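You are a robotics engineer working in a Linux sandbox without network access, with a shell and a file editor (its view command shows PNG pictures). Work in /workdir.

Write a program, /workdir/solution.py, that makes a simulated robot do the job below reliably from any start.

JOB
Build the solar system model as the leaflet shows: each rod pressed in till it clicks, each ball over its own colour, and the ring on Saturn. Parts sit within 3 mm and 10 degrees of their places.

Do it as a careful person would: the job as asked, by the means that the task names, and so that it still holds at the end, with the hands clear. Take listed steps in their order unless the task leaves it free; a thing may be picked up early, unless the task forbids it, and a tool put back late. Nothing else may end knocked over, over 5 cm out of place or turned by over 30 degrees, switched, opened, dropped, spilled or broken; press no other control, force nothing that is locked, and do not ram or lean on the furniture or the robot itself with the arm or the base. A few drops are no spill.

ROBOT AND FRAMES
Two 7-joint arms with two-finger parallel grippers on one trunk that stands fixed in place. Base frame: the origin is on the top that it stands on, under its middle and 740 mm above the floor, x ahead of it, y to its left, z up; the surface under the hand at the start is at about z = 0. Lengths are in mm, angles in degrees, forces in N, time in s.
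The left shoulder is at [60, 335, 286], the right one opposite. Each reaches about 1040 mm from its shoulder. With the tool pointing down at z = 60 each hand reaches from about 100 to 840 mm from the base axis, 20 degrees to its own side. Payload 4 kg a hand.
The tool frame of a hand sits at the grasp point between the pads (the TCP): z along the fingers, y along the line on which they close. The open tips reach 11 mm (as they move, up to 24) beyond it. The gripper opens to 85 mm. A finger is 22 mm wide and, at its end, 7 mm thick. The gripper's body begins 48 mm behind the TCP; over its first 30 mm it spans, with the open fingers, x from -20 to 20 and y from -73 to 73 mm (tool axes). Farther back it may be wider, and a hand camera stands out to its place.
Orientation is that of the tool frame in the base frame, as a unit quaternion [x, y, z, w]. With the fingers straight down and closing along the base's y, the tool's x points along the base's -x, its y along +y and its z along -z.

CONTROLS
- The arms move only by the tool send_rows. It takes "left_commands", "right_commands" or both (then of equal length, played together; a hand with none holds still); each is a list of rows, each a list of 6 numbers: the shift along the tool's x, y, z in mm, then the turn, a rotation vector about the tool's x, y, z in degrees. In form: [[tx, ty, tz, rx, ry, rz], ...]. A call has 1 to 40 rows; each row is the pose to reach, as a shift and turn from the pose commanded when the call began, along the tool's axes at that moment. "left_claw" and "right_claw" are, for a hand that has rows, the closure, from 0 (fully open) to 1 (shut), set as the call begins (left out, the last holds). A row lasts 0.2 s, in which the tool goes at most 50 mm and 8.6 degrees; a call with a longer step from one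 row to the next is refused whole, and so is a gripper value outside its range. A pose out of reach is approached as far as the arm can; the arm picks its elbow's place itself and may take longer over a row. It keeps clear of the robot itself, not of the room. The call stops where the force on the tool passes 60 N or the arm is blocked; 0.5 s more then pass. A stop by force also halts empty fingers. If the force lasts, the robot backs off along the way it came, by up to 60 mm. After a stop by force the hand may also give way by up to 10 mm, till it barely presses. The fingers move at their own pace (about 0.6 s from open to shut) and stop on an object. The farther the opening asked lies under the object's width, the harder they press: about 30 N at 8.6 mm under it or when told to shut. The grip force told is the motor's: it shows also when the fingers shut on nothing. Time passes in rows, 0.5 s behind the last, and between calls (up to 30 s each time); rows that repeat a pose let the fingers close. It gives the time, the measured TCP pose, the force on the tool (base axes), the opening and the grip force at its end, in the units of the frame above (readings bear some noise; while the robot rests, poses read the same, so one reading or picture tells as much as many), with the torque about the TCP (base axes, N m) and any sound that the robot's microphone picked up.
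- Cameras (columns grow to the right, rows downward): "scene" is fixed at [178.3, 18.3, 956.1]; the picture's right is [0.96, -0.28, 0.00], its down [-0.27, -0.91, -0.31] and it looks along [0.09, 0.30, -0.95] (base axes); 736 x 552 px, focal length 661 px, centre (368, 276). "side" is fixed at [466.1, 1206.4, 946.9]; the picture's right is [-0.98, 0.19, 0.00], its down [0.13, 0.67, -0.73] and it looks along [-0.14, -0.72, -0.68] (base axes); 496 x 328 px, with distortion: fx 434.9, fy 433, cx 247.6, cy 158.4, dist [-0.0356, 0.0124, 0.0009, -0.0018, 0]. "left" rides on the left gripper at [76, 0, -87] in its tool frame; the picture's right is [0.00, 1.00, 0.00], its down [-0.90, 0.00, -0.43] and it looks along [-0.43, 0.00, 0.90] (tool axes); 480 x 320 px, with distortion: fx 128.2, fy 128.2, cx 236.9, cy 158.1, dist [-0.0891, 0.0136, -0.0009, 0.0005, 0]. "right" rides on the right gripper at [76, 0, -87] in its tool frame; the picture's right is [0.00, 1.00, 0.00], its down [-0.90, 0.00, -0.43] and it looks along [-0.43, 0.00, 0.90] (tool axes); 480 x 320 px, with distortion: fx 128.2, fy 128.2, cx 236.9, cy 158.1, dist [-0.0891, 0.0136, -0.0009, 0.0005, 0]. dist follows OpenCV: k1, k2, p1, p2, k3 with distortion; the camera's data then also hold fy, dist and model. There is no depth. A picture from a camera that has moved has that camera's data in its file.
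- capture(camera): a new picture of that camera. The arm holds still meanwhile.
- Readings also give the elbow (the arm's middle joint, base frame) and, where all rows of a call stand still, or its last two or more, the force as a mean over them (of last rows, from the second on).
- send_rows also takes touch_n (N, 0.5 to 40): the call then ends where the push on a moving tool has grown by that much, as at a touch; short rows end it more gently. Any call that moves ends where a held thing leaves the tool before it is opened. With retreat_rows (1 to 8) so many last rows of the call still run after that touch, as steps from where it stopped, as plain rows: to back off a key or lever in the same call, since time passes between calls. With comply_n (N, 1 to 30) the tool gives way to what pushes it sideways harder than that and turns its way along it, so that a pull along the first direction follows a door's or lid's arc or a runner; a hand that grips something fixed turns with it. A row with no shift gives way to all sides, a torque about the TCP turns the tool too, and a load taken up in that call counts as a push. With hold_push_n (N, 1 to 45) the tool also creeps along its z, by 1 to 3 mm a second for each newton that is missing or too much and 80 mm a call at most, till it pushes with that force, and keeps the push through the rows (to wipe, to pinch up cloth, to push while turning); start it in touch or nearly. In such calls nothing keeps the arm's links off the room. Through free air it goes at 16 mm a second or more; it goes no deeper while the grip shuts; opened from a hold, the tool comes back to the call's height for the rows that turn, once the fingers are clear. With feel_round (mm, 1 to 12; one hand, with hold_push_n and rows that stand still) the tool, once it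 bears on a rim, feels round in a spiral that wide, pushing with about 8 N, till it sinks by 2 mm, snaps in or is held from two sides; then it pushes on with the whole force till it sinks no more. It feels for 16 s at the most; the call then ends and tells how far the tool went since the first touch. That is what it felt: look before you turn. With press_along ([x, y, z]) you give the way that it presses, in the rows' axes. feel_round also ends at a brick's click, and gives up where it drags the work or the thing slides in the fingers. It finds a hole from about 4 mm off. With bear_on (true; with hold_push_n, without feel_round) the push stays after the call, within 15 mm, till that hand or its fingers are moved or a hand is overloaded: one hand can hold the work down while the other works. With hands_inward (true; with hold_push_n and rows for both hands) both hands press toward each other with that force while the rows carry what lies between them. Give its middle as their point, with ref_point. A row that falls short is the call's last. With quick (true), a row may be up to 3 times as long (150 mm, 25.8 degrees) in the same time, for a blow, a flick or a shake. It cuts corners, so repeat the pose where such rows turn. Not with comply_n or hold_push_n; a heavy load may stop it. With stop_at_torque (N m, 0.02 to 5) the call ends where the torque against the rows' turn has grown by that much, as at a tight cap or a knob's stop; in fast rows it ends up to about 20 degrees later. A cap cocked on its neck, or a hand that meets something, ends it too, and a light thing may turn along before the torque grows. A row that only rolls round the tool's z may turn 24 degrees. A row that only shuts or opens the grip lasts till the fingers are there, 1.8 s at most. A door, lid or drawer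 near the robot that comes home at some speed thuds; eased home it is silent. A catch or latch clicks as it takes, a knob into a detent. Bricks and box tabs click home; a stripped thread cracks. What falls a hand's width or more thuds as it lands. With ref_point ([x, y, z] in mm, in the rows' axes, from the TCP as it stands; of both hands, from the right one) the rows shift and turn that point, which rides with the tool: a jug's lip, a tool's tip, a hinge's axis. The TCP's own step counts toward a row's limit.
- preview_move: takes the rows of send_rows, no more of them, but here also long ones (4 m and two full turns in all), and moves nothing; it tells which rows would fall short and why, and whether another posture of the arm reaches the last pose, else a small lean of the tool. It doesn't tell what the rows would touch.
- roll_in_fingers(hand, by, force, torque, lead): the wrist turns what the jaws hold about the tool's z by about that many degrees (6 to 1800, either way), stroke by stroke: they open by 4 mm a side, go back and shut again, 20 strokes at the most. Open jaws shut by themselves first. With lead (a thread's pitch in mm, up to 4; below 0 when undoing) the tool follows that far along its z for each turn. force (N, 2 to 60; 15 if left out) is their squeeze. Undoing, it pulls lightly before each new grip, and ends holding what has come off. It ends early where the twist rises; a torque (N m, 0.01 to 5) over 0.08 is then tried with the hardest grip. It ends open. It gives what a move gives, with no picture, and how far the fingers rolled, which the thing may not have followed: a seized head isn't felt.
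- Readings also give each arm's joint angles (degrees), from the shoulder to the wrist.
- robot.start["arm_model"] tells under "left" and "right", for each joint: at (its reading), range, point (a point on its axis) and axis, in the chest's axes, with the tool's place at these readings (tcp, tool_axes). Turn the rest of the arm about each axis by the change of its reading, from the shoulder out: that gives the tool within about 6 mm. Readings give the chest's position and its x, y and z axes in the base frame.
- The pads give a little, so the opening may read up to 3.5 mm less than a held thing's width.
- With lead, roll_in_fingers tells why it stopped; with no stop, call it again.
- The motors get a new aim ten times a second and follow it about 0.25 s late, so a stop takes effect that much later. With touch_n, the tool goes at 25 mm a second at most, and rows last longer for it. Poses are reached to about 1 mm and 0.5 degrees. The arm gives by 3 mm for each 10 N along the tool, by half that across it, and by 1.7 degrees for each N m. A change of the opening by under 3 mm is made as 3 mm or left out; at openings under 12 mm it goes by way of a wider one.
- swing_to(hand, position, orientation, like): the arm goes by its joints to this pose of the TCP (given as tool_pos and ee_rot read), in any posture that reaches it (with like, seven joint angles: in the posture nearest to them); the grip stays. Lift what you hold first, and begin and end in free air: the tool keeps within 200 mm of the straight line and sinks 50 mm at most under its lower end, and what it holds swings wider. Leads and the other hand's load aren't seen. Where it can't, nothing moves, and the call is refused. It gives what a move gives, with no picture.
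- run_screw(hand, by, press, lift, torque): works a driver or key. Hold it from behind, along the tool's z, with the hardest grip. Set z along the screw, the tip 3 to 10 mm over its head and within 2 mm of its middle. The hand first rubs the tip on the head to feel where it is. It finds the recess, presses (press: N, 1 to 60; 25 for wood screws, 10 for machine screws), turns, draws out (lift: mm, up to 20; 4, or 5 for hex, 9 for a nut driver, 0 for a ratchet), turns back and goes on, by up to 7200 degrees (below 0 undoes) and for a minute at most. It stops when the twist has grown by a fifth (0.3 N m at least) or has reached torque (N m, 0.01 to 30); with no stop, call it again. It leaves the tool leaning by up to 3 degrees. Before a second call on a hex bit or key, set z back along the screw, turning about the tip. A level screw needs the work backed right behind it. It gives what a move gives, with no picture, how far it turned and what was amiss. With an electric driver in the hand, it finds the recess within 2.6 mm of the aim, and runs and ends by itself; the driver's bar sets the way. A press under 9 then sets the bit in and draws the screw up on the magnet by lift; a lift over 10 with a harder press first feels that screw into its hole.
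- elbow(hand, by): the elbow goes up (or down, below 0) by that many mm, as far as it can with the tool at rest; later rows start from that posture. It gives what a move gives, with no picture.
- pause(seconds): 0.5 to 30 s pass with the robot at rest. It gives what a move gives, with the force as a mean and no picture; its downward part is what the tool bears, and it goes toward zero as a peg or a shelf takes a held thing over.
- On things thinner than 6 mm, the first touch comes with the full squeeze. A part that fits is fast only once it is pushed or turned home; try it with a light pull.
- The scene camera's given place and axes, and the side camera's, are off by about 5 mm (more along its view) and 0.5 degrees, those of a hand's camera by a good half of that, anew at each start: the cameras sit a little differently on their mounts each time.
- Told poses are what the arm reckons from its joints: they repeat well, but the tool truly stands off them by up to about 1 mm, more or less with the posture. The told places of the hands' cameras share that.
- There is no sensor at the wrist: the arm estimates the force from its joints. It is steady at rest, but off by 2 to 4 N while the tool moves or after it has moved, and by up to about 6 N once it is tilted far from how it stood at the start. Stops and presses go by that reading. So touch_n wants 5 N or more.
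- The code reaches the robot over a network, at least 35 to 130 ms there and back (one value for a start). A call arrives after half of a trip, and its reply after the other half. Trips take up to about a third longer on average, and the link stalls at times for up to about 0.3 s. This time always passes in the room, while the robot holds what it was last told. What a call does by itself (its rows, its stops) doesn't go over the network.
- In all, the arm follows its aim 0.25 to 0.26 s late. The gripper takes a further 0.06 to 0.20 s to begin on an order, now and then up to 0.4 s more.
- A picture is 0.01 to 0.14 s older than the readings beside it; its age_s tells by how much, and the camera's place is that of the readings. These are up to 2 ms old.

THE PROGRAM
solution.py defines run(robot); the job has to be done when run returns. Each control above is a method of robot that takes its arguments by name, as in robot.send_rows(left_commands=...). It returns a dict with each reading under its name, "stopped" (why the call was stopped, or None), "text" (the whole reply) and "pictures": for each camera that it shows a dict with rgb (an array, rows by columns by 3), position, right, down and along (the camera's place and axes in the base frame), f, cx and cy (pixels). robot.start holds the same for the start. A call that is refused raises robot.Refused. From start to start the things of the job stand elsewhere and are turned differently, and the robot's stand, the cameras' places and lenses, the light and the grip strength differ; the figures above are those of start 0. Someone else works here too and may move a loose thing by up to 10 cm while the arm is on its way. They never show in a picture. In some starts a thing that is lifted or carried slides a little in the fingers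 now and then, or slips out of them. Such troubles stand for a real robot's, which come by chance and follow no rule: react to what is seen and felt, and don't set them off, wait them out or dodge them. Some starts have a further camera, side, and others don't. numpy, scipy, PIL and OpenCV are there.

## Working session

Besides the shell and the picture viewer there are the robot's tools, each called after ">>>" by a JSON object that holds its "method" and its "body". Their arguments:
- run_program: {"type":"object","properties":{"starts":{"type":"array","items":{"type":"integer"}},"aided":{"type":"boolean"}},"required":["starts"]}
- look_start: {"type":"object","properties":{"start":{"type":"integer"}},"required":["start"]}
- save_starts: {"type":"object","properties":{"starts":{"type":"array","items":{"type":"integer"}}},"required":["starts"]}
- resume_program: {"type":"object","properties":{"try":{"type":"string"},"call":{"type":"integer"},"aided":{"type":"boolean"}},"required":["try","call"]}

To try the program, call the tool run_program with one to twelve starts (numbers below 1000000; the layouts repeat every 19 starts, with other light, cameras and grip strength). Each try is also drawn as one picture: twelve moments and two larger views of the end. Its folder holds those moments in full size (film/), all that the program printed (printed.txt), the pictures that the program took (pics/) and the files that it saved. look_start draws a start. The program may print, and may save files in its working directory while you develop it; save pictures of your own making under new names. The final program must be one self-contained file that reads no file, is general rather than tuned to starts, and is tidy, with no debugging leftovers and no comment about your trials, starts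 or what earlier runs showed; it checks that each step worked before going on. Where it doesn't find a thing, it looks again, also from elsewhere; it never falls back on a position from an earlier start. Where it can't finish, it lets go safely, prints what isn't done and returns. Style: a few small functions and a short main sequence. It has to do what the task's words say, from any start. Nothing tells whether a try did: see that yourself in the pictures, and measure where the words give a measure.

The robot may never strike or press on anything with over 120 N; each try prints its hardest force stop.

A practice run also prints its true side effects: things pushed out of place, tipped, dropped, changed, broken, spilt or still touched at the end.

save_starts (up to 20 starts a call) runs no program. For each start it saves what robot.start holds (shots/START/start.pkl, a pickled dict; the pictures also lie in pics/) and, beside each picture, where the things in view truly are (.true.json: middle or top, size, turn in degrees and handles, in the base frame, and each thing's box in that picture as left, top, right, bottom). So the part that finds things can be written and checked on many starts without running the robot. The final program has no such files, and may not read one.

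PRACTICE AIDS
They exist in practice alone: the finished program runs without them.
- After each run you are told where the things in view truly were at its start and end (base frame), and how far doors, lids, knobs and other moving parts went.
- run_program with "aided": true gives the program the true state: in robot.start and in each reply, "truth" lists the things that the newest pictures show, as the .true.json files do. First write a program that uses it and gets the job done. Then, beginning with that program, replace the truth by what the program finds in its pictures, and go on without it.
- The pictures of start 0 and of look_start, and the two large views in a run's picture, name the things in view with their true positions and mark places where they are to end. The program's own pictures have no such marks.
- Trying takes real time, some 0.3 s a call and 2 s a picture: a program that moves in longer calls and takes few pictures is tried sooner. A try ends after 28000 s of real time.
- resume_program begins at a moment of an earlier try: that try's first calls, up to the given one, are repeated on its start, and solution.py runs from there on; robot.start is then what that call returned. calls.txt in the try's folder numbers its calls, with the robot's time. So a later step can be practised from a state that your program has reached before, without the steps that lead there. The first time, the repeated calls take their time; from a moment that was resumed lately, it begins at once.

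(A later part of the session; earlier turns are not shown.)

>>> {"method": "run_program", "body": {"starts": [319,415,420,421,408,325,326,327,328,329,330,331]}}

```text
start 319: the program ran to its end; ended at 1486 s after 789 calls; force stops 0; side effects: none; picture: runs/052_start319/film.png
truly, at the start (base frame, mm): orbit disc middle [322.0, 282.0, 12.0], turned -136.0 degrees; sun ball middle [217.0, 139.0, 39.0], turned -135.0 degrees; mercury ball middle [125.0, 150.0, 23.0], turned -151.0 degrees; venus ball middle [33.0, 150.0, 25.0], turned -141.0 degrees; earth ball middle [166.0, 88.0, 26.0], turned -135.0 degrees; mars ball middle [98.0, 230.0, 24.0], turned -127.0 degrees; jupiter ball middle [115.0, 37.0, 35.0], turned -135.0 degrees; saturn ball middle [55.0, 98.0, 30.0], turned -135.0 degrees; uranus ball middle [157.0, 199.0, 28.0], turned -135.0 degrees; neptune ball middle [46.0, 209.0, 28.0], turned -135.0 degrees; planet ring middle [562.0, 435.0, 17.0], turned 135.0 degrees; long rod middle [460.0, 467.0, 57.0], turned 135.0 degrees; medium rod middle [417.0, 509.0, 46.0], turned 135.0 degrees; medium rod middle [453.0, 544.0, 46.0], turned 135.0 degrees; medium rod middle [488.0, 580.0, 46.0], turned 135.0 degrees; short rod middle [375.0, 552.0, 35.0], turned 135.0 degrees
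truly, at the end (base frame, mm): orbit disc middle [322.0, 282.0, 12.0], turned -136.0 degrees; sun ball middle [322.0, 282.0, 118.0], turned -80.0 degrees; mercury ball middle [300.0, 336.0, 87.0], turned 126.0 degrees; venus ball middle [299.0, 221.0, 86.0], turned 159.0 degrees; earth ball middle [393.0, 293.0, 86.0], turned -97.0 degrees; mars ball middle [242.0, 273.0, 64.0], turned -40.0 degrees; jupiter ball middle [379.0, 215.0, 114.0], turned 83.0 degrees; saturn ball middle [363.0, 368.0, 108.0], turned 67.0 degrees; uranus ball middle [230.0, 330.0, 64.0], turned -74.0 degrees; neptune ball middle [236.0, 210.0, 64.0], turned 113.0 degrees; planet ring middle [364.0, 368.0, 108.0], turned 142.0 degrees; medium rod middle [393.0, 293.0, 49.0], turned 128.0 degrees; medium rod middle [300.0, 335.0, 49.0], turned 142.0 degrees; short rod middle [236.0, 209.0, 38.0], turned 97.0 degrees; long rod middle [378.0, 214.0, 60.0], turned 90.0 degrees; long rod middle [322.0, 282.0, 60.0], turned 97.0 degrees
white rod of neptune: it slipped out of the fingers
mars ball: the fingers did not close on it
The model is built.

start 415: the program ran to its end; ended at 1149 s after 682 calls; force stops 0; side effects: none; picture: runs/052_start415/film.png
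truly, at the start (base frame, mm): orbit disc middle [319.0, 324.0, 12.0], turned -132.0 degrees; sun ball middle [217.0, 139.0, 39.0], turned -135.0 degrees; mercury ball middle [86.0, 178.0, 23.0], turned -145.0 degrees; venus ball middle [-5.0, 158.0, 25.0], turned -148.0 degrees; earth ball middle [166.0, 88.0, 26.0], turned -135.0 degrees; mars ball middle [113.0, 224.0, 24.0], turned -130.0 degrees; jupiter ball middle [115.0, 37.0, 35.0], turned -135.0 degrees; saturn ball middle [55.0, 98.0, 30.0], turned -135.0 degrees; uranus ball middle [157.0, 199.0, 28.0], turned -135.0 degrees; neptune ball middle [46.0, 209.0, 28.0], turned -135.0 degrees; planet ring middle [562.0, 433.0, 17.0], turned 134.0 degrees; long rod middle [460.0, 467.0, 57.0], turned 135.0 degrees; medium rod middle [417.0, 509.0, 46.0], turned 135.0 degrees; medium rod middle [453.0, 544.0, 46.0], turned 135.0 degrees; medium rod middle [488.0, 580.0, 46.0], turned 135.0 degrees; short rod middle [375.0, 552.0, 35.0], turned 135.0 degrees
truly, at the end (base frame, mm): orbit disc middle [319.0, 324.0, 12.0], turned -132.0 degrees; sun ball middle [318.0, 324.0, 118.0], turned 145.0 degrees; mercury ball middle [293.0, 376.0, 87.0], turned 162.0 degrees; venus ball middle [300.0, 261.0, 86.0], turned 81.0 degrees; earth ball middle [388.0, 341.0, 86.0], turned 75.0 degrees; mars ball middle [240.0, 310.0, 64.0], turned 179.0 degrees; jupiter ball middle [380.0, 261.0, 114.0], turned 120.0 degrees; saturn ball middle [354.0, 413.0, 108.0], turned 75.0 degrees; uranus ball middle [223.0, 366.0, 64.0], turned -166.0 degrees; neptune ball middle [239.0, 245.0, 64.0], turned -105.0 degrees; planet ring middle [355.0, 413.0, 108.0], turned 141.0 degrees; long rod middle [354.0, 413.0, 60.0],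 turned 135.0 degrees; medium rod middle [389.0, 340.0, 49.0], turned 135.0 degrees; medium rod middle [300.0, 261.0, 49.0], turned 25.0 degrees; medium rod middle [293.0, 376.0, 49.0], turned 60.0 degrees; short rod middle [239.0, 245.0, 38.0], turned 31.0 degrees
The model is built.

start 420: the program ran to its end; ended at 1149 s after 645 calls; force stops 0; side effects: none; picture: runs/052_start420/film.png
truly, at the start (base frame, mm): orbit disc middle [318.0, 328.0, 12.0], turned -131.0 degrees; sun ball middle [217.0, 139.0, 39.0], turned -135.0 degrees; mercury ball middle [125.0, 133.0, 23.0], turned -133.0 degrees; venus ball middle [25.0, 159.0, 25.0], turned -135.0 degrees; earth ball middle [166.0, 88.0, 26.0], turned -135.0 degrees; mars ball middle [106.0, 233.0, 24.0], turned -146.0 degrees; jupiter ball middle [115.0, 37.0, 35.0], turned -135.0 degrees; saturn ball middle [55.0, 98.0, 30.0], turned -135.0 degrees; uranus ball middle [157.0, 199.0, 28.0], turned -135.0 degrees; neptune ball middle [46.0, 209.0, 28.0], turned -135.0 degrees; planet ring middle [562.0, 435.0, 17.0], turned 135.0 degrees; long rod middle [460.0, 467.0, 57.0], turned 135.0 degrees; medium rod middle [417.0, 509.0, 46.0], turned 135.0 degrees; medium rod middle [453.0, 544.0, 46.0], turned 135.0 degrees; medium rod middle [488.0, 580.0, 46.0], turned 135.0 degrees; short rod middle [375.0, 552.0, 35.0], turned 135.0 degrees
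truly, at the end (base frame, mm): orbit disc middle [318.0, 328.0, 12.0], turned -131.0 degrees; sun ball middle [318.0, 328.0, 118.0], turned 150.0 degrees; mercury ball middle [292.0, 379.0, 87.0], turned 168.0 degrees; venus ball middle [301.0, 265.0, 86.0], turned 120.0 degrees; earth ball middle [388.0, 346.0, 86.0], turned -97.0 degrees; mars ball middle [239.0, 312.0, 64.0], turned -169.0 degrees; jupiter ball middle [381.0, 266.0, 114.0], turned 120.0 degrees; saturn ball middle [352.0, 418.0, 108.0], turned 75.0 degrees; uranus ball middle [222.0, 369.0, 64.0], turned -172.0 degrees; neptune ball middle [239.0, 248.0, 64.0], turned -120.0 degrees; planet ring middle [353.0, 418.0, 108.0], turned 142.0 degrees; long rod middle [352.0, 418.0, 60.0], turned 135.0 degrees; medium rod middle [388.0, 346.0, 49.0], turned 135.0 degrees; medium rod middle [300.0, 265.0, 49.0], turned 38.0 degrees; medium rod middle [291.0, 380.0, 49.0], turned 142.0 degrees; short rod middle [239.0, 248.0, 38.0], turned 38.0 degrees
The model is built.

start 421: the program ran to its end; ended at 1157 s after 651 calls; force stops 0; side effects: none; picture: runs/052_start421/film.png
truly, at the start (base frame, mm): orbit disc middle [346.0, 306.0, 12.0], turned -122.0 degrees; sun ball middle [217.0, 139.0, 39.0], turned -135.0 degrees; mercury ball middle [84.0, 158.0, 23.0], turned -114.0 degrees; venus ball middle [25.0, 164.0, 25.0], turned -135.0 degrees; earth ball middle [166.0, 88.0, 26.0], turned -135.0 degrees; mars ball middle [103.0, 233.0, 24.0], turned -127.0 degrees; jupiter ball middle [115.0, 37.0, 35.0], turned -135.0 degrees; saturn ball middle [55.0, 98.0, 30.0], turned -135.0 degrees; uranus ball middle [157.0, 199.0, 28.0], turned -135.0 degrees;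 neptune ball middle [46.0, 209.0, 28.0], turned -135.0 degrees; planet ring middle [565.0, 433.0, 17.0], turned 141.0 degrees; long rod middle [460.0, 467.0, 57.0], turned 135.0 degrees; medium rod middle [417.0, 509.0, 46.0], turned 135.0 degrees; medium rod middle [453.0, 544.0, 46.0], turned 135.0 degrees; medium rod middle [488.0, 580.0, 46.0], turned 135.0 degrees; short rod middle [375.0, 552.0, 35.0], turned 135.0 degrees
truly, at the end (base frame, mm): orbit disc middle [346.0, 306.0, 12.0], turned -122.0 degrees; sun ball middle [346.0, 306.0, 118.0], turned 124.0 degrees; mercury ball middle [312.0, 353.0, 87.0], turned 178.0 degrees; venus ball middle [338.0, 242.0, 86.0], turned 135.0 degrees; earth ball middle [412.0, 335.0, 86.0], turned -97.0 degrees; mars ball middle [271.0, 278.0, 64.0], turned -134.0 degrees; jupiter ball middle [417.0, 255.0, 114.0], turned 90.0 degrees; saturn ball middle [365.0, 400.0, 108.0], turned 82.0 degrees; uranus ball middle [245.0, 331.0, 64.0], turned 165.0 degrees; neptune ball middle [281.0, 215.0, 64.0], turned -53.0 degrees; planet ring middle [366.0, 400.0, 108.0], turned 163.0 degrees; long rod middle [365.0, 400.0, 60.0], turned 134.0 degrees; medium rod middle [412.0, 335.0, 49.0], turned 135.0 degrees; medium rod middle [338.0, 242.0, 49.0], turned 120.0 degrees; medium rod middle [311.0, 353.0, 49.0], turned 142.0 degrees; short rod middle [280.0, 215.0, 38.0], turned 105.0 degrees
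The model is built.

start 408: the program ran to its end; ended at 1132 s after 658 calls; force stops 0; side effects: none; picture: runs/052_start408/film.png
truly, at the start (base frame, mm): orbit disc middle [325.0, 307.0, 12.0], turned -128.0 degrees; sun ball middle [217.0, 139.0, 39.0], turned -135.0 degrees; mercury ball middle [140.0, 143.0, 23.0], turned -120.0 degrees; venus ball middle [20.0, 169.0, 25.0], turned -135.0 degrees; earth ball middle [166.0, 88.0, 26.0], turned -135.0 degrees; mars ball middle [123.0, 243.0, 24.0], turned -157.0 degrees; jupiter ball middle [115.0, 37.0, 35.0], turned -135.0 degrees; saturn ball middle [55.0, 98.0, 30.0], turned -135.0 degrees; uranus ball middle [157.0, 199.0, 28.0], turned -135.0 degrees; neptune ball middle [46.0, 209.0, 28.0], turned -135.0 degrees; planet ring middle [562.0, 435.0, 17.0], turned 135.0 degrees; long rod middle [460.0, 467.0, 57.0], turned 135.0 degrees; medium rod middle [417.0, 509.0, 46.0], turned 135.0 degrees; medium rod middle [453.0, 544.0, 46.0], turned 135.0 degrees; medium rod middle [488.0, 580.0, 46.0], turned 135.0 degrees; short rod middle [375.0, 552.0, 35.0], turned 135.0 degrees
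truly, at the end (base frame, mm): orbit disc middle [325.0, 307.0, 12.0], turned -128.0 degrees; sun ball middle [325.0, 308.0, 118.0], turned 120.0 degrees; mercury ball middle [296.0, 358.0, 87.0], turned 173.0 degrees; venus ball middle [310.0, 244.0, 86.0], turned 173.0 degrees; earth ball middle [394.0, 329.0, 86.0], turned -98.0 degrees; mars ball middle [247.0, 288.0, 64.0], turned 165.0 degrees; jupiter ball middle [390.0, 248.0, 114.0], turned 120.0 degrees; saturn ball middle [355.0, 399.0, 108.0], turned 75.0 degrees; uranus ball middle [227.0, 343.0, 64.0], turned -173.0 degrees; neptune ball middle [250.0, 224.0, 64.0], turned -67.0 degrees; planet ring middle [355.0, 398.0, 108.0], turned 150.0 degrees; long rod middle [354.0, 398.0, 60.0], turned 135.0 degrees; medium rod middle [394.0, 328.0, 49.0], turned 135.0 degrees; medium rod middle [310.0, 244.0, 49.0], turned 30.0 degrees; medium rod middle [296.0, 357.0, 49.0], turned 53.0 degrees; short rod middle [250.0, 224.0, 38.0], turned 105.0 degrees
The model is built.

start 325: the program ran to its end; ended at 1135 s after 663 calls; force stops 0; side effects: none; picture: runs/052_start325/film.png
truly, at the start (base frame, mm): orbit disc middle [318.0, 328.0, 12.0], turned -131.0 degrees; sun ball middle [217.0, 139.0, 39.0], turned -135.0 degrees; mercury ball middle [125.0, 133.0, 23.0], turned -133.0 degrees; venus ball middle [25.0, 159.0, 25.0], turned -135.0 degrees; earth ball middle [166.0, 88.0, 26.0], turned -135.0 degrees; mars ball middle [106.0, 233.0, 24.0], turned -146.0 degrees; jupiter ball middle [115.0, 37.0, 35.0], turned -135.0 degrees; saturn ball middle [55.0, 98.0, 30.0], turned -135.0 degrees; uranus ball middle [157.0, 199.0, 28.0], turned -135.0 degrees; neptune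 ball middle [46.0, 209.0, 28.0], turned -135.0 degrees; planet ring middle [562.0, 435.0, 17.0], turned 135.0 degrees; long rod middle [460.0, 467.0, 57.0], turned 135.0 degrees; medium rod middle [417.0, 509.0, 46.0], turned 135.0 degrees; medium rod middle [453.0, 544.0, 46.0], turned 135.0 degrees; medium rod middle [488.0, 580.0, 46.0], turned 135.0 degrees; short rod middle [375.0, 552.0, 35.0], turned 135.0 degrees
truly, at the end (base frame, mm): orbit disc middle [318.0, 328.0, 12.0], turned -131.0 degrees; sun ball middle [318.0, 328.0, 118.0], turned 150.0 degrees; mercury ball middle [292.0, 380.0, 87.0], turned 166.0 degrees; venus ball middle [300.0, 266.0, 86.0], turned 165.0 degrees; earth ball middle [388.0, 346.0, 86.0], turned 82.0 degrees; mars ball middle [240.0, 312.0, 64.0], turned -169.0 degrees; jupiter ball middle [381.0, 266.0, 114.0], turned 120.0 degrees; saturn ball middle [352.0, 418.0, 108.0], turned 75.0 degrees; uranus ball middle [223.0, 368.0, 64.0], turned -166.0 degrees; neptune ball middle [240.0, 248.0, 64.0], turned -83.0 degrees; planet ring middle [353.0, 418.0, 108.0], turned 142.0 degrees; medium rod middle [388.0, 346.0, 49.0], turned 135.0 degrees; medium rod middle [300.0, 265.0, 49.0], turned -60.0 degrees; medium rod middle [292.0, 380.0, 49.0], turned 59.0 degrees; short rod middle [239.0, 248.0, 38.0], turned 30.0 degrees; long rod middle [381.0, 266.0, 60.0], turned 99.0 degrees
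The model is built.

start 326: the program ran to its end; ended at 1104 s after 650 calls; force stops 0; side effects: none; picture: runs/052_start326/film.png
truly, at the start (base frame, mm): orbit disc middle [346.0, 306.0, 12.0], turned -122.0 degrees; sun ball middle [217.0, 139.0, 39.0], turned -135.0 degrees; mercury ball middle [84.0, 158.0, 23.0], turned -114.0 degrees; venus ball middle [25.0, 164.0, 25.0], turned -135.0 degrees; earth ball middle [166.0, 88.0, 26.0], turned -135.0 degrees; mars ball middle [103.0, 233.0, 24.0], turned -127.0 degrees; jupiter ball middle [115.0, 37.0, 35.0], turned -135.0 degrees; saturn ball middle [55.0, 98.0, 30.0], turned -135.0 degrees; uranus ball middle [157.0, 199.0, 28.0], turned -135.0 degrees; neptune ball middle [46.0, 209.0, 28.0], turned -135.0 degrees; planet ring middle [565.0, 433.0, 17.0], turned 141.0 degrees; long rod middle [460.0, 467.0, 57.0], turned 135.0 degrees; medium rod middle [417.0, 509.0, 46.0], turned 135.0 degrees; medium rod middle [453.0, 544.0, 46.0], turned 135.0 degrees; medium rod middle [488.0, 580.0, 46.0], turned 135.0 degrees; short rod middle [375.0, 552.0, 35.0], turned 135.0 degrees
truly, at the end (base frame, mm): orbit disc middle [346.0, 306.0, 12.0], turned -122.0 degrees; sun ball middle [345.0, 306.0, 118.0], turned 127.0 degrees; mercury ball middle [312.0, 353.0, 87.0], turned -165.0 degrees; venus ball middle [338.0, 242.0, 86.0], turned 157.0 degrees; earth ball middle [412.0, 335.0, 86.0], turned 83.0 degrees; mars ball middle [271.0, 278.0, 64.0], turned -134.0 degrees; jupiter ball middle [417.0, 255.0, 114.0], turned 90.0 degrees; saturn ball middle [366.0, 400.0, 108.0], turned 76.0 degrees; uranus ball middle [245.0, 331.0, 64.0], turned 165.0 degrees; neptune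 ball middle [280.0, 215.0, 64.0], turned -60.0 degrees; planet ring middle [365.0, 400.0, 108.0], turned 164.0 degrees; long rod middle [365.0, 400.0, 60.0], turned 135.0 degrees; medium rod middle [412.0, 335.0, 49.0], turned 135.0 degrees; medium rod middle [338.0, 242.0, 49.0], turned 120.0 degrees; medium rod middle [311.0, 353.0, 49.0], turned 60.0 degrees; short rod middle [280.0, 215.0, 38.0], turned 105.0 degrees
The model is built.

start 327: the program ran to its end; ended at 1122 s after 663 calls; force stops 0; side effects: none; picture: runs/052_start327/film.png
truly, at the start (base frame, mm): orbit disc middle [342.0, 324.0, 12.0], turned -130.0 degrees; sun ball middle [217.0, 139.0, 39.0], turned -135.0 degrees; mercury ball middle [132.0, 124.0, 23.0], turned -135.0 degrees; venus ball middle [8.0, 167.0, 25.0], turned -111.0 degrees; earth ball middle [166.0, 88.0, 26.0], turned -135.0 degrees; mars ball middle [115.0, 236.0, 24.0], turned -144.0 degrees; jupiter ball middle [115.0, 37.0, 35.0], turned -135.0 degrees; saturn ball middle [55.0, 98.0, 30.0], turned -135.0 degrees; uranus ball middle [157.0, 199.0, 28.0], turned -135.0 degrees; neptune ball middle [46.0, 209.0, 28.0], turned -135.0 degrees; planet ring middle [562.0, 435.0, 17.0], turned 135.0 degrees; long rod middle [460.0, 467.0, 57.0], turned 135.0 degrees; medium rod middle [417.0, 509.0, 46.0], turned 135.0 degrees; medium rod middle [453.0, 544.0, 46.0], turned 135.0 degrees; medium rod middle [488.0, 580.0, 46.0], turned 135.0 degrees; short rod middle [375.0, 552.0, 35.0], turned 135.0 degrees
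truly, at the end (base frame, mm): orbit disc middle [342.0, 324.0, 12.0], turned -130.0 degrees; sun ball middle [342.0, 324.0, 118.0], turned 105.0 degrees; mercury ball middle [314.0, 375.0, 87.0], turned 157.0 degrees; venus ball middle [325.0, 261.0, 86.0], turned 129.0 degrees; earth ball middle [411.0, 343.0, 86.0], turned -45.0 degrees; mars ball middle [263.0, 306.0, 64.0], turned -174.0 degrees; jupiter ball middle [406.0, 263.0, 114.0], turned 98.0 degrees; saturn ball middle [374.0, 414.0, 109.0], turned 79.0 degrees; uranus ball middle [245.0, 362.0, 64.0], turned 165.0 degrees; neptune ball middle [265.0, 243.0, 64.0], turned 99.0 degrees; planet ring middle [375.0, 415.0, 108.0], turned 143.0 degrees; long rod middle [374.0, 414.0, 60.0], turned 135.0 degrees; medium rod middle [411.0, 343.0, 49.0], turned 135.0 degrees; medium rod middle [325.0, 261.0, 49.0], turned 113.0 degrees; medium rod middle [314.0, 375.0, 49.0], turned 59.0 degrees; short rod middle [264.0, 242.0, 38.0], turned 113.0 degrees
The model is built.

start 328: the program ran to its end; ended at 1158 s after 678 calls; force stops 0; side effects: none; picture: runs/052_start328/film.png
truly, at the start (base frame, mm): orbit disc middle [326.0, 361.0, 12.0], turned -127.0 degrees; sun ball middle [217.0, 139.0, 39.0], turned -135.0 degrees; mercury ball middle [73.0, 158.0, 23.0], turned -148.0 degrees; venus ball middle [16.0, 136.0, 25.0], turned -137.0 degrees; earth ball middle [166.0, 88.0, 26.0], turned -135.0 degrees; mars ball middle [98.0, 235.0, 24.0], turned -137.0 degrees; jupiter ball middle [115.0, 37.0, 35.0], turned -135.0 degrees; saturn ball middle [55.0, 98.0, 30.0], turned -135.0 degrees; uranus ball middle [157.0, 199.0, 28.0], turned -135.0 degrees; neptune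 ball middle [46.0, 209.0, 28.0], turned -135.0 degrees; planet ring middle [562.0, 435.0, 17.0], turned 135.0 degrees; long rod middle [460.0, 467.0, 57.0], turned 135.0 degrees; medium rod middle [417.0, 509.0, 46.0], turned 135.0 degrees; medium rod middle [453.0, 544.0, 46.0], turned 135.0 degrees; medium rod middle [488.0, 580.0, 46.0], turned 135.0 degrees; short rod middle [375.0, 552.0, 35.0], turned 135.0 degrees
truly, at the end (base frame, mm): orbit disc middle [326.0, 361.0, 12.0], turned -127.0 degrees; sun ball middle [326.0, 361.0, 118.0], turned 113.0 degrees; mercury ball middle [296.0, 411.0, 87.0], turned 130.0 degrees; venus ball middle [313.0, 298.0, 86.0], turned 141.0 degrees; earth ball middle [395.0, 384.0, 86.0], turned 83.0 degrees; mars ball middle [250.0, 340.0, 64.0], turned -152.0 degrees; jupiter ball middle [393.0, 304.0, 114.0], turned 105.0 degrees; saturn ball middle [354.0, 453.0, 108.0], turned 75.0 degrees; uranus ball middle [228.0, 395.0, 64.0], turned 150.0 degrees; neptune ball middle [253.0, 276.0, 64.0], turned 143.0 degrees; planet ring middle [355.0, 453.0, 108.0], turned 172.0 degrees; long rod middle [354.0, 453.0, 60.0], turned 142.0 degrees; medium rod middle [395.0, 383.0, 49.0], turned 142.0 degrees; medium rod middle [313.0, 297.0, 49.0], turned 45.0 degrees; medium rod middle [296.0, 411.0, 49.0], turned 67.0 degrees; short rod middle [253.0, 276.0, 38.0], turned 36.0 degrees
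The model is built.

start 329: the program ran to its end; ended at 1142 s after 633 calls; force stops 0; side effects: none; picture: runs/052_start329/film.png
truly, at the start (base frame, mm): orbit disc middle [313.0, 364.0, 12.0], turned -140.0 degrees; sun ball middle [217.0, 139.0, 39.0], turned -135.0 degrees; mercury ball middle [116.0, 170.0, 23.0], turned -120.0 degrees; venus ball middle [11.0, 175.0, 25.0], turned -135.0 degrees; earth ball middle [166.0, 88.0, 26.0], turned -135.0 degrees; mars ball middle [89.0, 233.0, 24.0], turned -120.0 degrees; jupiter ball middle [115.0, 37.0, 35.0], turned -135.0 degrees; saturn ball middle [55.0, 98.0, 30.0], turned -135.0 degrees; uranus ball middle [157.0, 199.0, 28.0], turned -135.0 degrees; neptune ball middle [46.0, 209.0, 28.0], turned -135.0 degrees; planet ring middle [560.0, 439.0, 17.0], turned 135.0 degrees; long rod middle [460.0, 467.0, 57.0], turned 135.0 degrees; medium rod middle [417.0, 509.0, 46.0], turned 135.0 degrees; medium rod middle [453.0, 544.0, 46.0], turned 135.0 degrees; medium rod middle [488.0, 580.0, 46.0], turned 135.0 degrees; short rod middle [375.0, 552.0, 35.0], turned 135.0 degrees
truly, at the end (base frame, mm): orbit disc middle [313.0, 364.0, 12.0], turned -140.0 degrees; sun ball middle [313.0, 365.0, 118.0], turned 142.0 degrees; mercury ball middle [294.0, 419.0, 87.0], turned 109.0 degrees; venus ball middle [286.0, 306.0, 86.0], turned 82.0 degrees; earth ball middle [385.0, 372.0, 86.0], turned 76.0 degrees; mars ball middle [233.0, 361.0, 64.0], turned -120.0 degrees; jupiter ball middle [365.0, 294.0, 114.0], turned 112.0 degrees; saturn ball middle [360.0, 448.0, 108.0], turned 81.0 degrees; uranus ball middle [224.0, 419.0, 64.0], turned -82.0 degrees; neptune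 ball middle [223.0, 298.0, 64.0], turned -82.0 degrees; planet ring middle [361.0, 448.0, 108.0], turned 143.0 degrees; long rod middle [360.0, 448.0, 60.0], turned 142.0 degrees; medium rod middle [385.0, 371.0, 49.0], turned 144.0 degrees; medium rod middle [286.0, 305.0, 49.0], turned 45.0 degrees; medium rod middle [295.0, 419.0, 49.0], turned 75.0 degrees; short rod middle [223.0, 298.0, 38.0], turned 27.0 degrees
The model is built.

start 330: the program ran to its end; ended at 1167 s after 666 calls; force stops 0; side effects: none; picture: runs/052_start330/film.png
truly, at the start (base frame, mm): orbit disc middle [332.0, 364.0, 12.0], turned -129.0 degrees; sun ball middle [217.0, 139.0, 39.0], turned -135.0 degrees; mercury ball middle [112.0, 125.0, 23.0], turned -108.0 degrees; venus ball middle [4.0, 182.0, 25.0], turned -141.0 degrees; earth ball middle [166.0, 88.0, 26.0], turned -135.0 degrees; mars ball middle [116.0, 226.0, 24.0], turned -138.0 degrees; jupiter ball middle [115.0, 37.0, 35.0], turned -135.0 degrees; saturn ball middle [55.0, 98.0, 30.0], turned -135.0 degrees; uranus ball middle [157.0, 199.0, 28.0], turned -135.0 degrees; neptune ball middle [46.0, 209.0, 28.0], turned -135.0 degrees; planet ring middle [562.0, 435.0, 17.0], turned 135.0 degrees; long rod middle [460.0, 467.0, 57.0], turned 135.0 degrees; medium rod middle [417.0, 509.0, 46.0], turned 135.0 degrees; medium rod middle [453.0, 544.0, 46.0], turned 135.0 degrees; medium rod middle [488.0, 580.0, 46.0], turned 135.0 degrees; short rod middle [375.0, 552.0, 35.0], turned 135.0 degrees
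truly, at the end (base frame, mm): orbit disc middle [332.0, 364.0, 12.0], turned -129.0 degrees; sun ball middle [332.0, 364.0, 118.0], turned 150.0 degrees; mercury ball middle [304.0, 415.0, 87.0], turned -139.0 degrees; venus ball middle [315.0, 301.0, 86.0], turned -88.0 degrees; earth ball middle [401.0, 384.0, 86.0], turned 82.0 degrees; mars ball middle [254.0, 347.0, 64.0], turned 162.0 degrees; jupiter ball middle [396.0, 304.0, 114.0], turned 105.0 degrees; saturn ball middle [364.0, 455.0, 108.0], turned 105.0 degrees; uranus ball middle [235.0, 402.0, 64.0], turned 150.0 degrees; neptune ball middle [255.0, 283.0, 64.0], turned 90.0 degrees; planet ring middle [364.0, 456.0, 108.0], turned 143.0 degrees; long rod middle [364.0, 455.0, 60.0], turned 142.0 degrees; medium rod middle [401.0, 384.0, 49.0], turned 143.0 degrees; medium rod middle [316.0, 301.0, 49.0], turned 44.0 degrees; medium rod middle [304.0, 415.0, 49.0], turned 67.0 degrees; long rod middle [396.0, 304.0, 60.0], turned 106.0 degrees
The model is built.

start 331: the program ran to its end; ended at 1085 s after 634 calls; force stops 0; side effects: none; picture: runs/052_start331/film.png
truly, at the start (base frame, mm): orbit disc middle [322.0, 338.0, 12.0], turned -137.0 degrees; sun ball middle [217.0, 139.0, 39.0], turned -135.0 degrees; mercury ball middle [121.0, 147.0, 23.0], turned -146.0 degrees; venus ball middle [18.0, 162.0, 25.0], turned -130.0 degrees; earth ball middle [166.0, 88.0, 26.0], turned -135.0 degrees; mars ball middle [105.0, 247.0, 24.0], turned -143.0 degrees; jupiter ball middle [115.0, 37.0, 35.0], turned -135.0 degrees; saturn ball middle [55.0, 98.0, 30.0], turned -135.0 degrees; uranus ball middle [157.0, 199.0, 28.0], turned -135.0 degrees; neptune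 ball middle [46.0, 209.0, 28.0], turned -135.0 degrees; planet ring middle [562.0, 435.0, 17.0], turned 135.0 degrees; long rod middle [460.0, 467.0, 57.0], turned 135.0 degrees; medium rod middle [417.0, 509.0, 46.0], turned 135.0 degrees; medium rod middle [453.0, 544.0, 46.0], turned 135.0 degrees; medium rod middle [488.0, 580.0, 46.0], turned 135.0 degrees; short rod middle [375.0, 552.0, 35.0], turned 135.0 degrees
truly, at the end (base frame, mm): orbit disc middle [322.0, 338.0, 12.0], turned -137.0 degrees; sun ball middle [322.0, 339.0, 118.0], turned 150.0 degrees; mercury ball middle [301.0, 393.0, 87.0], turned 131.0 degrees; venus ball middle [298.0, 278.0, 86.0], turned 132.0 degrees; earth ball middle [394.0, 349.0, 86.0], turned 76.0 degrees; mars ball middle [242.0, 331.0, 64.0], turned -167.0 degrees; jupiter ball middle [378.0, 271.0, 114.0], turned 120.0 degrees; saturn ball middle [365.0, 425.0, 108.0], turned 76.0 degrees; uranus ball middle [231.0, 388.0, 64.0], turned 158.0 degrees; neptune ball middle [236.0, 267.0, 64.0], turned -113.0 degrees; planet ring middle [366.0, 424.0, 108.0], turned 135.0 degrees; long rod middle [365.0, 424.0, 60.0], turned 135.0 degrees; medium rod middle [393.0, 349.0, 49.0], turned 127.0 degrees; medium rod middle [298.0, 278.0, 49.0], turned 37.0 degrees; medium rod middle [301.0, 392.0, 49.0], turned 67.0 degrees; short rod middle [236.0, 267.0, 38.0], turned 38.0 degrees
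The model is built.
```

```bash
cd /workdir && cmp solution.py dev/final.py && wc -l solution.py && ls runs | tail -15 && ls runs/052_start319 && tail -30 tmp/shots.txt
```

```text
1684 solution.py
049_start322
049_start323
049_start324
052_start319
052_start325
052_start326
052_start327
052_start328
052_start329
052_start330
052_start331
052_start408
052_start415
052_start420
052_start421
calls.txt
film
film.png
pics
printed.txt
solution.py
409 [-5.  5.] rack [ 0. -2.] leaf [509. 217.   0.  44.] []
410 [ 2. -2.] rack [3. 3.] leaf [445. 186.   0.  49.] []
411 [ 5. -3.] rack [-2.  4.] leaf [529. 226.   0.  40.] []
412 [8. 4.] rack [2. 1.] leaf [537. 257.   0.  51.] []
413 [-3.  1.] rack [0. 2.] leaf [567. 262.   0.  44.] []
414 [-7.  3.] rack [-1.  0.] leaf [472. 199.   0.  49.] []
415 [14.  5.] rack [1. 1.] leaf [396. 254.   0.  28.] [('uranus ball', None), ('mars ball', None), ('ring', None)]
416 [-13.   9.] rack [0. 1.] leaf [517. 266.   0.  53.] []
417 [-3.  9.] rack [1. 1.] leaf [515. 280.   0.  45.] []
418 [-12.  -0.] rack [-0.  1.] leaf [499. 205.   0.  45.] []
419 [-3. -4.] rack [1. 2.] leaf [488. 199.   0.  45.] []
420 None rack [0. 8.] leaf [466. 238.   0.  39.] [('ring', None)]
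421 None rack [15. -9.] leaf [424. 105.   0.  40.] [('mars ball', array([113., 223.,  24.])), ('ring', None)]
422 [-1.  1.] rack [1. 2.] leaf [456. 163.   0.  46.] []
423 [13. -7.] rack [-1. -2.] leaf [481. 246.   0.  48.] []
424 [4. 3.] rack [-1. -0.] leaf [518. 236.   0.  51.] []
425 [-8.  1.] rack None leaf [510. 245.   0.  38.] []
426 [ 1. -6.] rack [-3. -1.] leaf [408. 129.   0.  54.] []
427 [  6. -13.] rack [ 1. -2.] leaf [444. 136.   0.  42.] []
428 [-1.  8.] rack [-1. -0.] leaf [507. 215.   0.  44.] []
429 [-9. -6.] rack [1. 2.] leaf [434. 181.   0.  50.] []
430 [ -0. -10.] rack [0. 0.] leaf [523. 215.   0.  39.] []
431 [-21.  -5.] rack [ 1. -1.] leaf [509. 245.   0.  52.] []
432 [2. 1.] rack [-2.  2.] leaf [526. 218.   0.  46.] []
433 [-1.  0.] rack [1. 3.] leaf [478. 198.   0.  48.] []
434 [-3. -0.] rack [0. 1.] leaf [424. 150.   0.  45.] []
435 [ -8. -13.] rack None leaf [521. 239.   0.  53.] []
436 [-10.  -3.] rack [-0. -2.] leaf [509. 269.   0.  45.] []
437 [ 3. -5.] rack [-0. -2.] leaf [516. 205.   0.  44.] []
438 [-9.  7.] rack [1. 1.] leaf [479. 214.   0.  43.] []
```

```bash
cd /workdir && for d in runs/052_*; do echo "== $d"; cat $d/printed.txt | tail -12; done; grep -nE "open\(|imwrite|pickle|truth|start[ _]?[0-9]|debug|TODO|trial" solution.py | head
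```

```text
== runs/052_start319
white rod of neptune: it slipped out of the fingers
mars ball: the fingers did not close on it
The model is built.
== runs/052_start325
The model is built.
== runs/052_start326
The model is built.
== runs/052_start327
The model is built.
== runs/052_start328
The model is built.
== runs/052_start329
The model is built.
== runs/052_start330
The model is built.
== runs/052_start331
The model is built.
== runs/052_start408
The model is built.
== runs/052_start415
The model is built.
== runs/052_start420
The model is built.
== runs/052_start421
The model is built.
935:    def in_the_open(self, cells):
941:        return self.in_the_open(cells) & outside(cells, [(*self.disc[:2], DISC_RADIUS)])
949:        return cells[self.in_the_open(cells) & outside(cells, taken + stand)]
```

View /workdir/runs/052_start319/film.png

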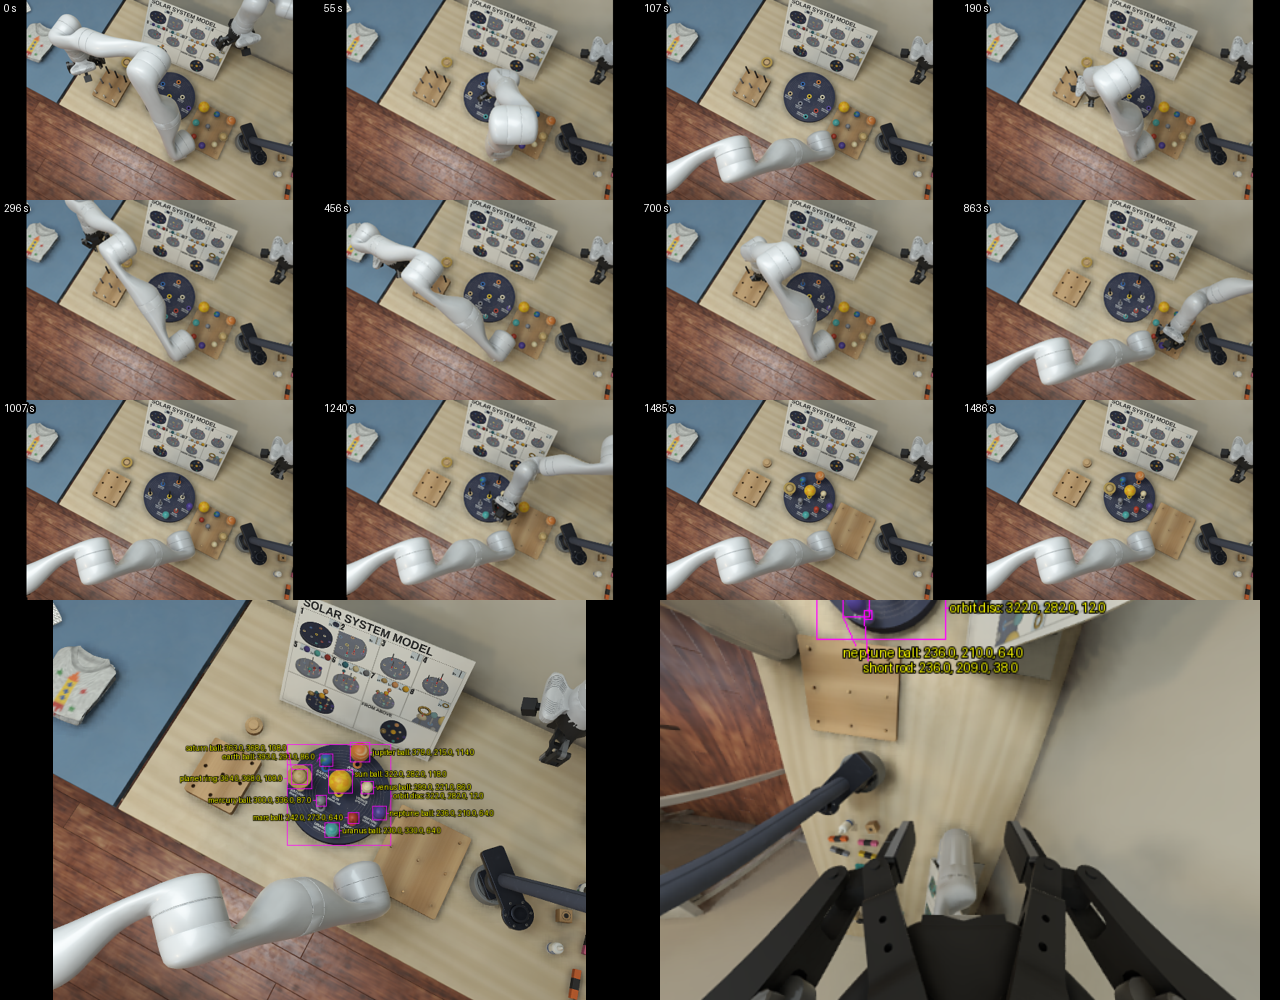

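View /workdir/runs/052_start421/film.png

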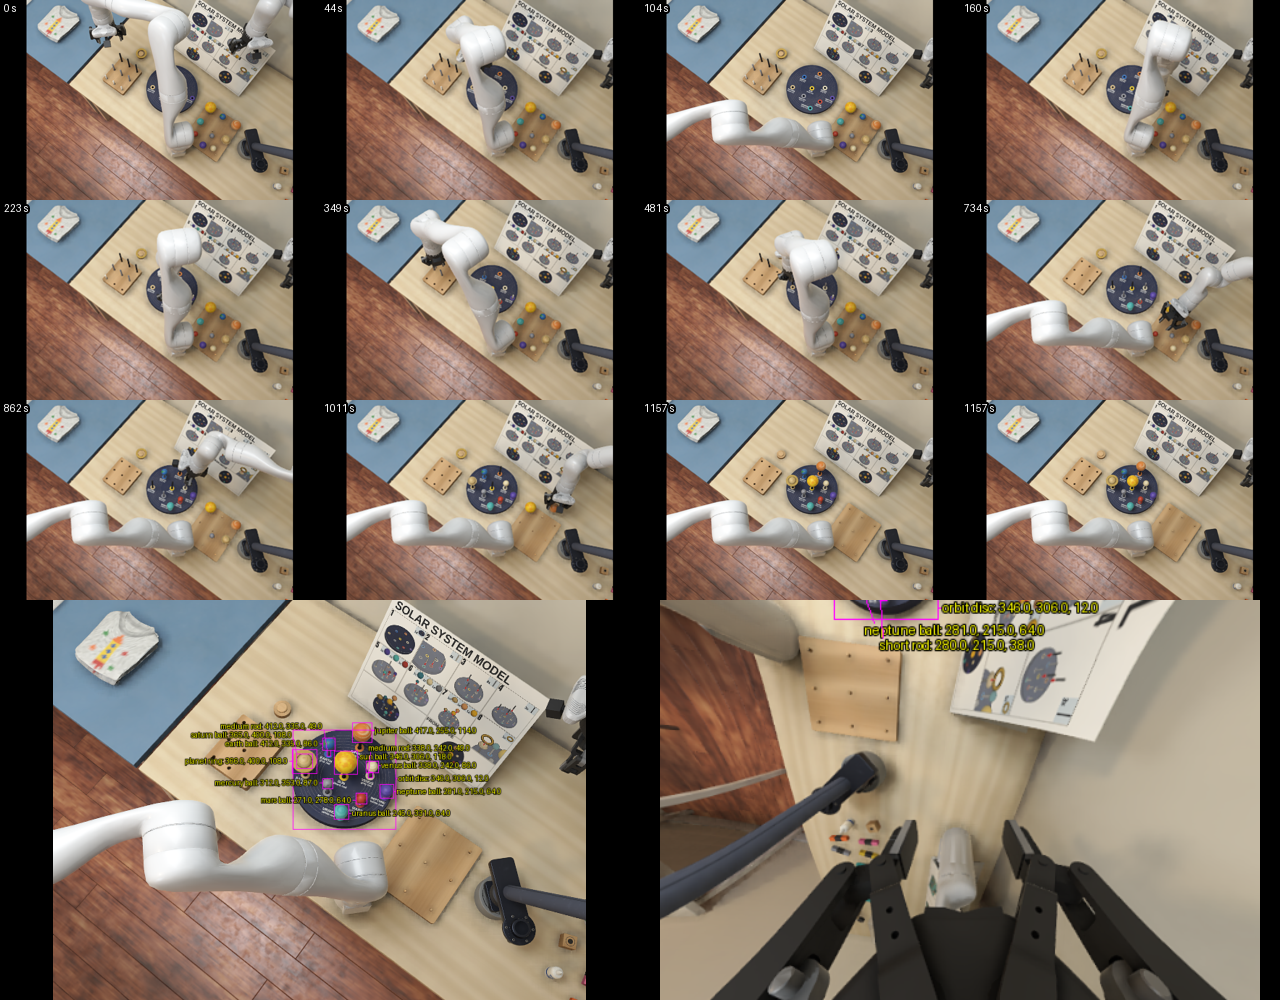

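```bash
cd /workdir && for d in runs/052_*; do cmp -s $d/solution.py solution.py && echo "$d same" || echo "$d DIFFERS"; done; python3 -m py_compile solution.py && echo compiled; sed -n 1,30p solution.py; tail -90 solution.py
```

```text
runs/052_start319 same
runs/052_start325 same
runs/052_start326 same
runs/052_start327 same
runs/052_start328 same
runs/052_start329 same
runs/052_start330 same
runs/052_start331 same
runs/052_start408 same
runs/052_start415 same
runs/052_start420 same
runs/052_start421 same
compiled
"""Builds the solar system model: nine rods clicked into the disc, nine balls on them, the ring on Saturn."""
import copy
import itertools
import re

import cv2
import numpy as np
from scipy.ndimage import maximum_filter
from scipy.optimize import least_squares
from scipy.spatial.transform import Rotation

UP = np.array([0.0, 0.0, 1.0])

# ---------------------------------------------------------------- the kit (mm, degrees)

DISC_TOP, DISC_RADIUS, SOCKET_RADIUS, SOCKET_DEPTH = 24.0, 128.0, 12.0, 15.0
RACK_TOP, RACK_FLOOR, RACK_PITCH, RACK_HALF = 24.0, 6.0, (60.0, 50.0, 0.0), (77.0, 67.0)
TRAY_TOP, PEG_HEIGHT, TRAY_PITCH, TRAY_HALF = 12.0, 10.0, (85.0, 72.0, 0.0), (110.0, 95.0)
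ROD_RADIUS, BALL_FLAT, LEDGE_RADIUS, LEDGE_DROP = 4.0, 6.0, 22.0, 3.5
RING_OUTER, RING_INNER, RING_THICKNESS, STAND_TOP = 29.0, 19.0, 5.0, 14.0
LEAFLET_REACH, LEAFLET_LENGTH, LEAFLET_SLOPE = 210.0, 300.0, 60.0

# A tone is (log red/green, log green/blue, log brightness against the picture's bright parts).
RODS = {  # length, tone
    "white": (58.0, (0.01, 0.04, -0.05)),
    "grey": (80.0, (0.0, 0.01, -0.6)),
    "black": (102.0, (0.02, 0.04, -1.4)),
}
PLANETS = {  # in the leaflet's order: rod, socket (radius, angle), ball radius, peg on the tray, tone
    "neptune": ("white", (112, 356), 16.5, (1, 0), (0.15, -0.62, -0.75)),
            hand, grasp, _ = plan
            bench.use(hand).grip(open_for(part))
            if not part.lying:
                measure(bench, hand, part, grasp)
                plan = plan_grasp(bench, part, [hand])
            if bench.in_place(part):
                return hand
        if plan is not None:
            take(bench, hand, part, *plan[1:])
            if plan_seat(bench, hand) is not None:
                return hand
            put_down(bench, hand)
        elif not make_room(bench, part):
            nudge(bench, part)
    raise Setback("it could not be taken upright")


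def place(bench, hand, part):
    """Sets the held part in its place and lets go."""
    seat = carry(bench, hand, part)
    if not lower_in(hand, part, seat):
        part.lost |= isinstance(part, Ball)
        raise Setback("it does not go in")
    hand.grip(open_for(part))
    part.pos = bench.goal(part)
    if not isinstance(part, Rod):
        confirm(bench, hand, part, hand.pos[2] - seat[2])


def install(bench, part):
    """One step of the leaflet."""
    hand = fetch(bench, part)
    if hand.load:
        place(bench, hand, part)
    if isinstance(part, Rod) and not press_home(bench, hand, part):
        part.axis, part.lost = (-UP, False) if part.lost else (UP, True)
        raise Setback("it did not click, so it is tried " + ("again" if part.lost else "the other way up"))
    part.done = True


def shows(view, part):
    return likeness(view, part, grid(around(part.pos, 6), part.pos[2], 1).reshape(-1, 3)).max() > 0.4


def review(bench):
    """Marks the balls and the ring as not done where no camera sees them in their places."""
    find_disc(bench)
    unseen = [part for part in (*bench.balls, bench.ring) if part.done]
    for view in bench.overviews():
        unseen = [part for part in unseen if not shows(view, part)]
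        if not unseen:
            break
    for part in unseen:
        part.done = False


def insist(bench, name, step, *arguments, attempts=6):
    """Does a step, and begins it anew after a setback; tells whether it worked in the end."""
    for attempt in range(attempts):
        try:
            if attempt:
                let_go(bench)
            step(bench, *arguments)
            return True
        except (Setback, bench.robot.Refused) as setback:
            print(f"{name}: {setback}")
    return False


def build(bench):
    """Installs the parts in the leaflet's order, each once those under it are there.

    One that cannot be installed has another turn after the others of its kind, which may have been in the way."""
    for part in (*bench.rods, *bench.rods, *bench.balls, *bench.balls, bench.ring):
        under = [other for other in bench.parts[:bench.parts.index(part)] if other.planet == part.planet]
        due = bench.patience and part.chances and not part.done and all(other.done for other in under)
        if due and not insist(bench, part.name, install, part, attempts=part.chances):
            bench.patience, part.chances = bench.patience - 1, part.chances - 3
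            insist(bench, part.name, let_go)


def run(robot):
    bench = Bench(robot)
    if insist(bench, "getting ready", get_ready):
        for _ in range(2):
            build(bench)
            insist(bench, "looking it over", review, attempts=2)
    insist(bench, "clearing the hands", let_go)
    missing = [part.name for part in bench.parts if not part.done]
    print("Not done: " + ", ".join(missing) if missing else "The model is built.")
```

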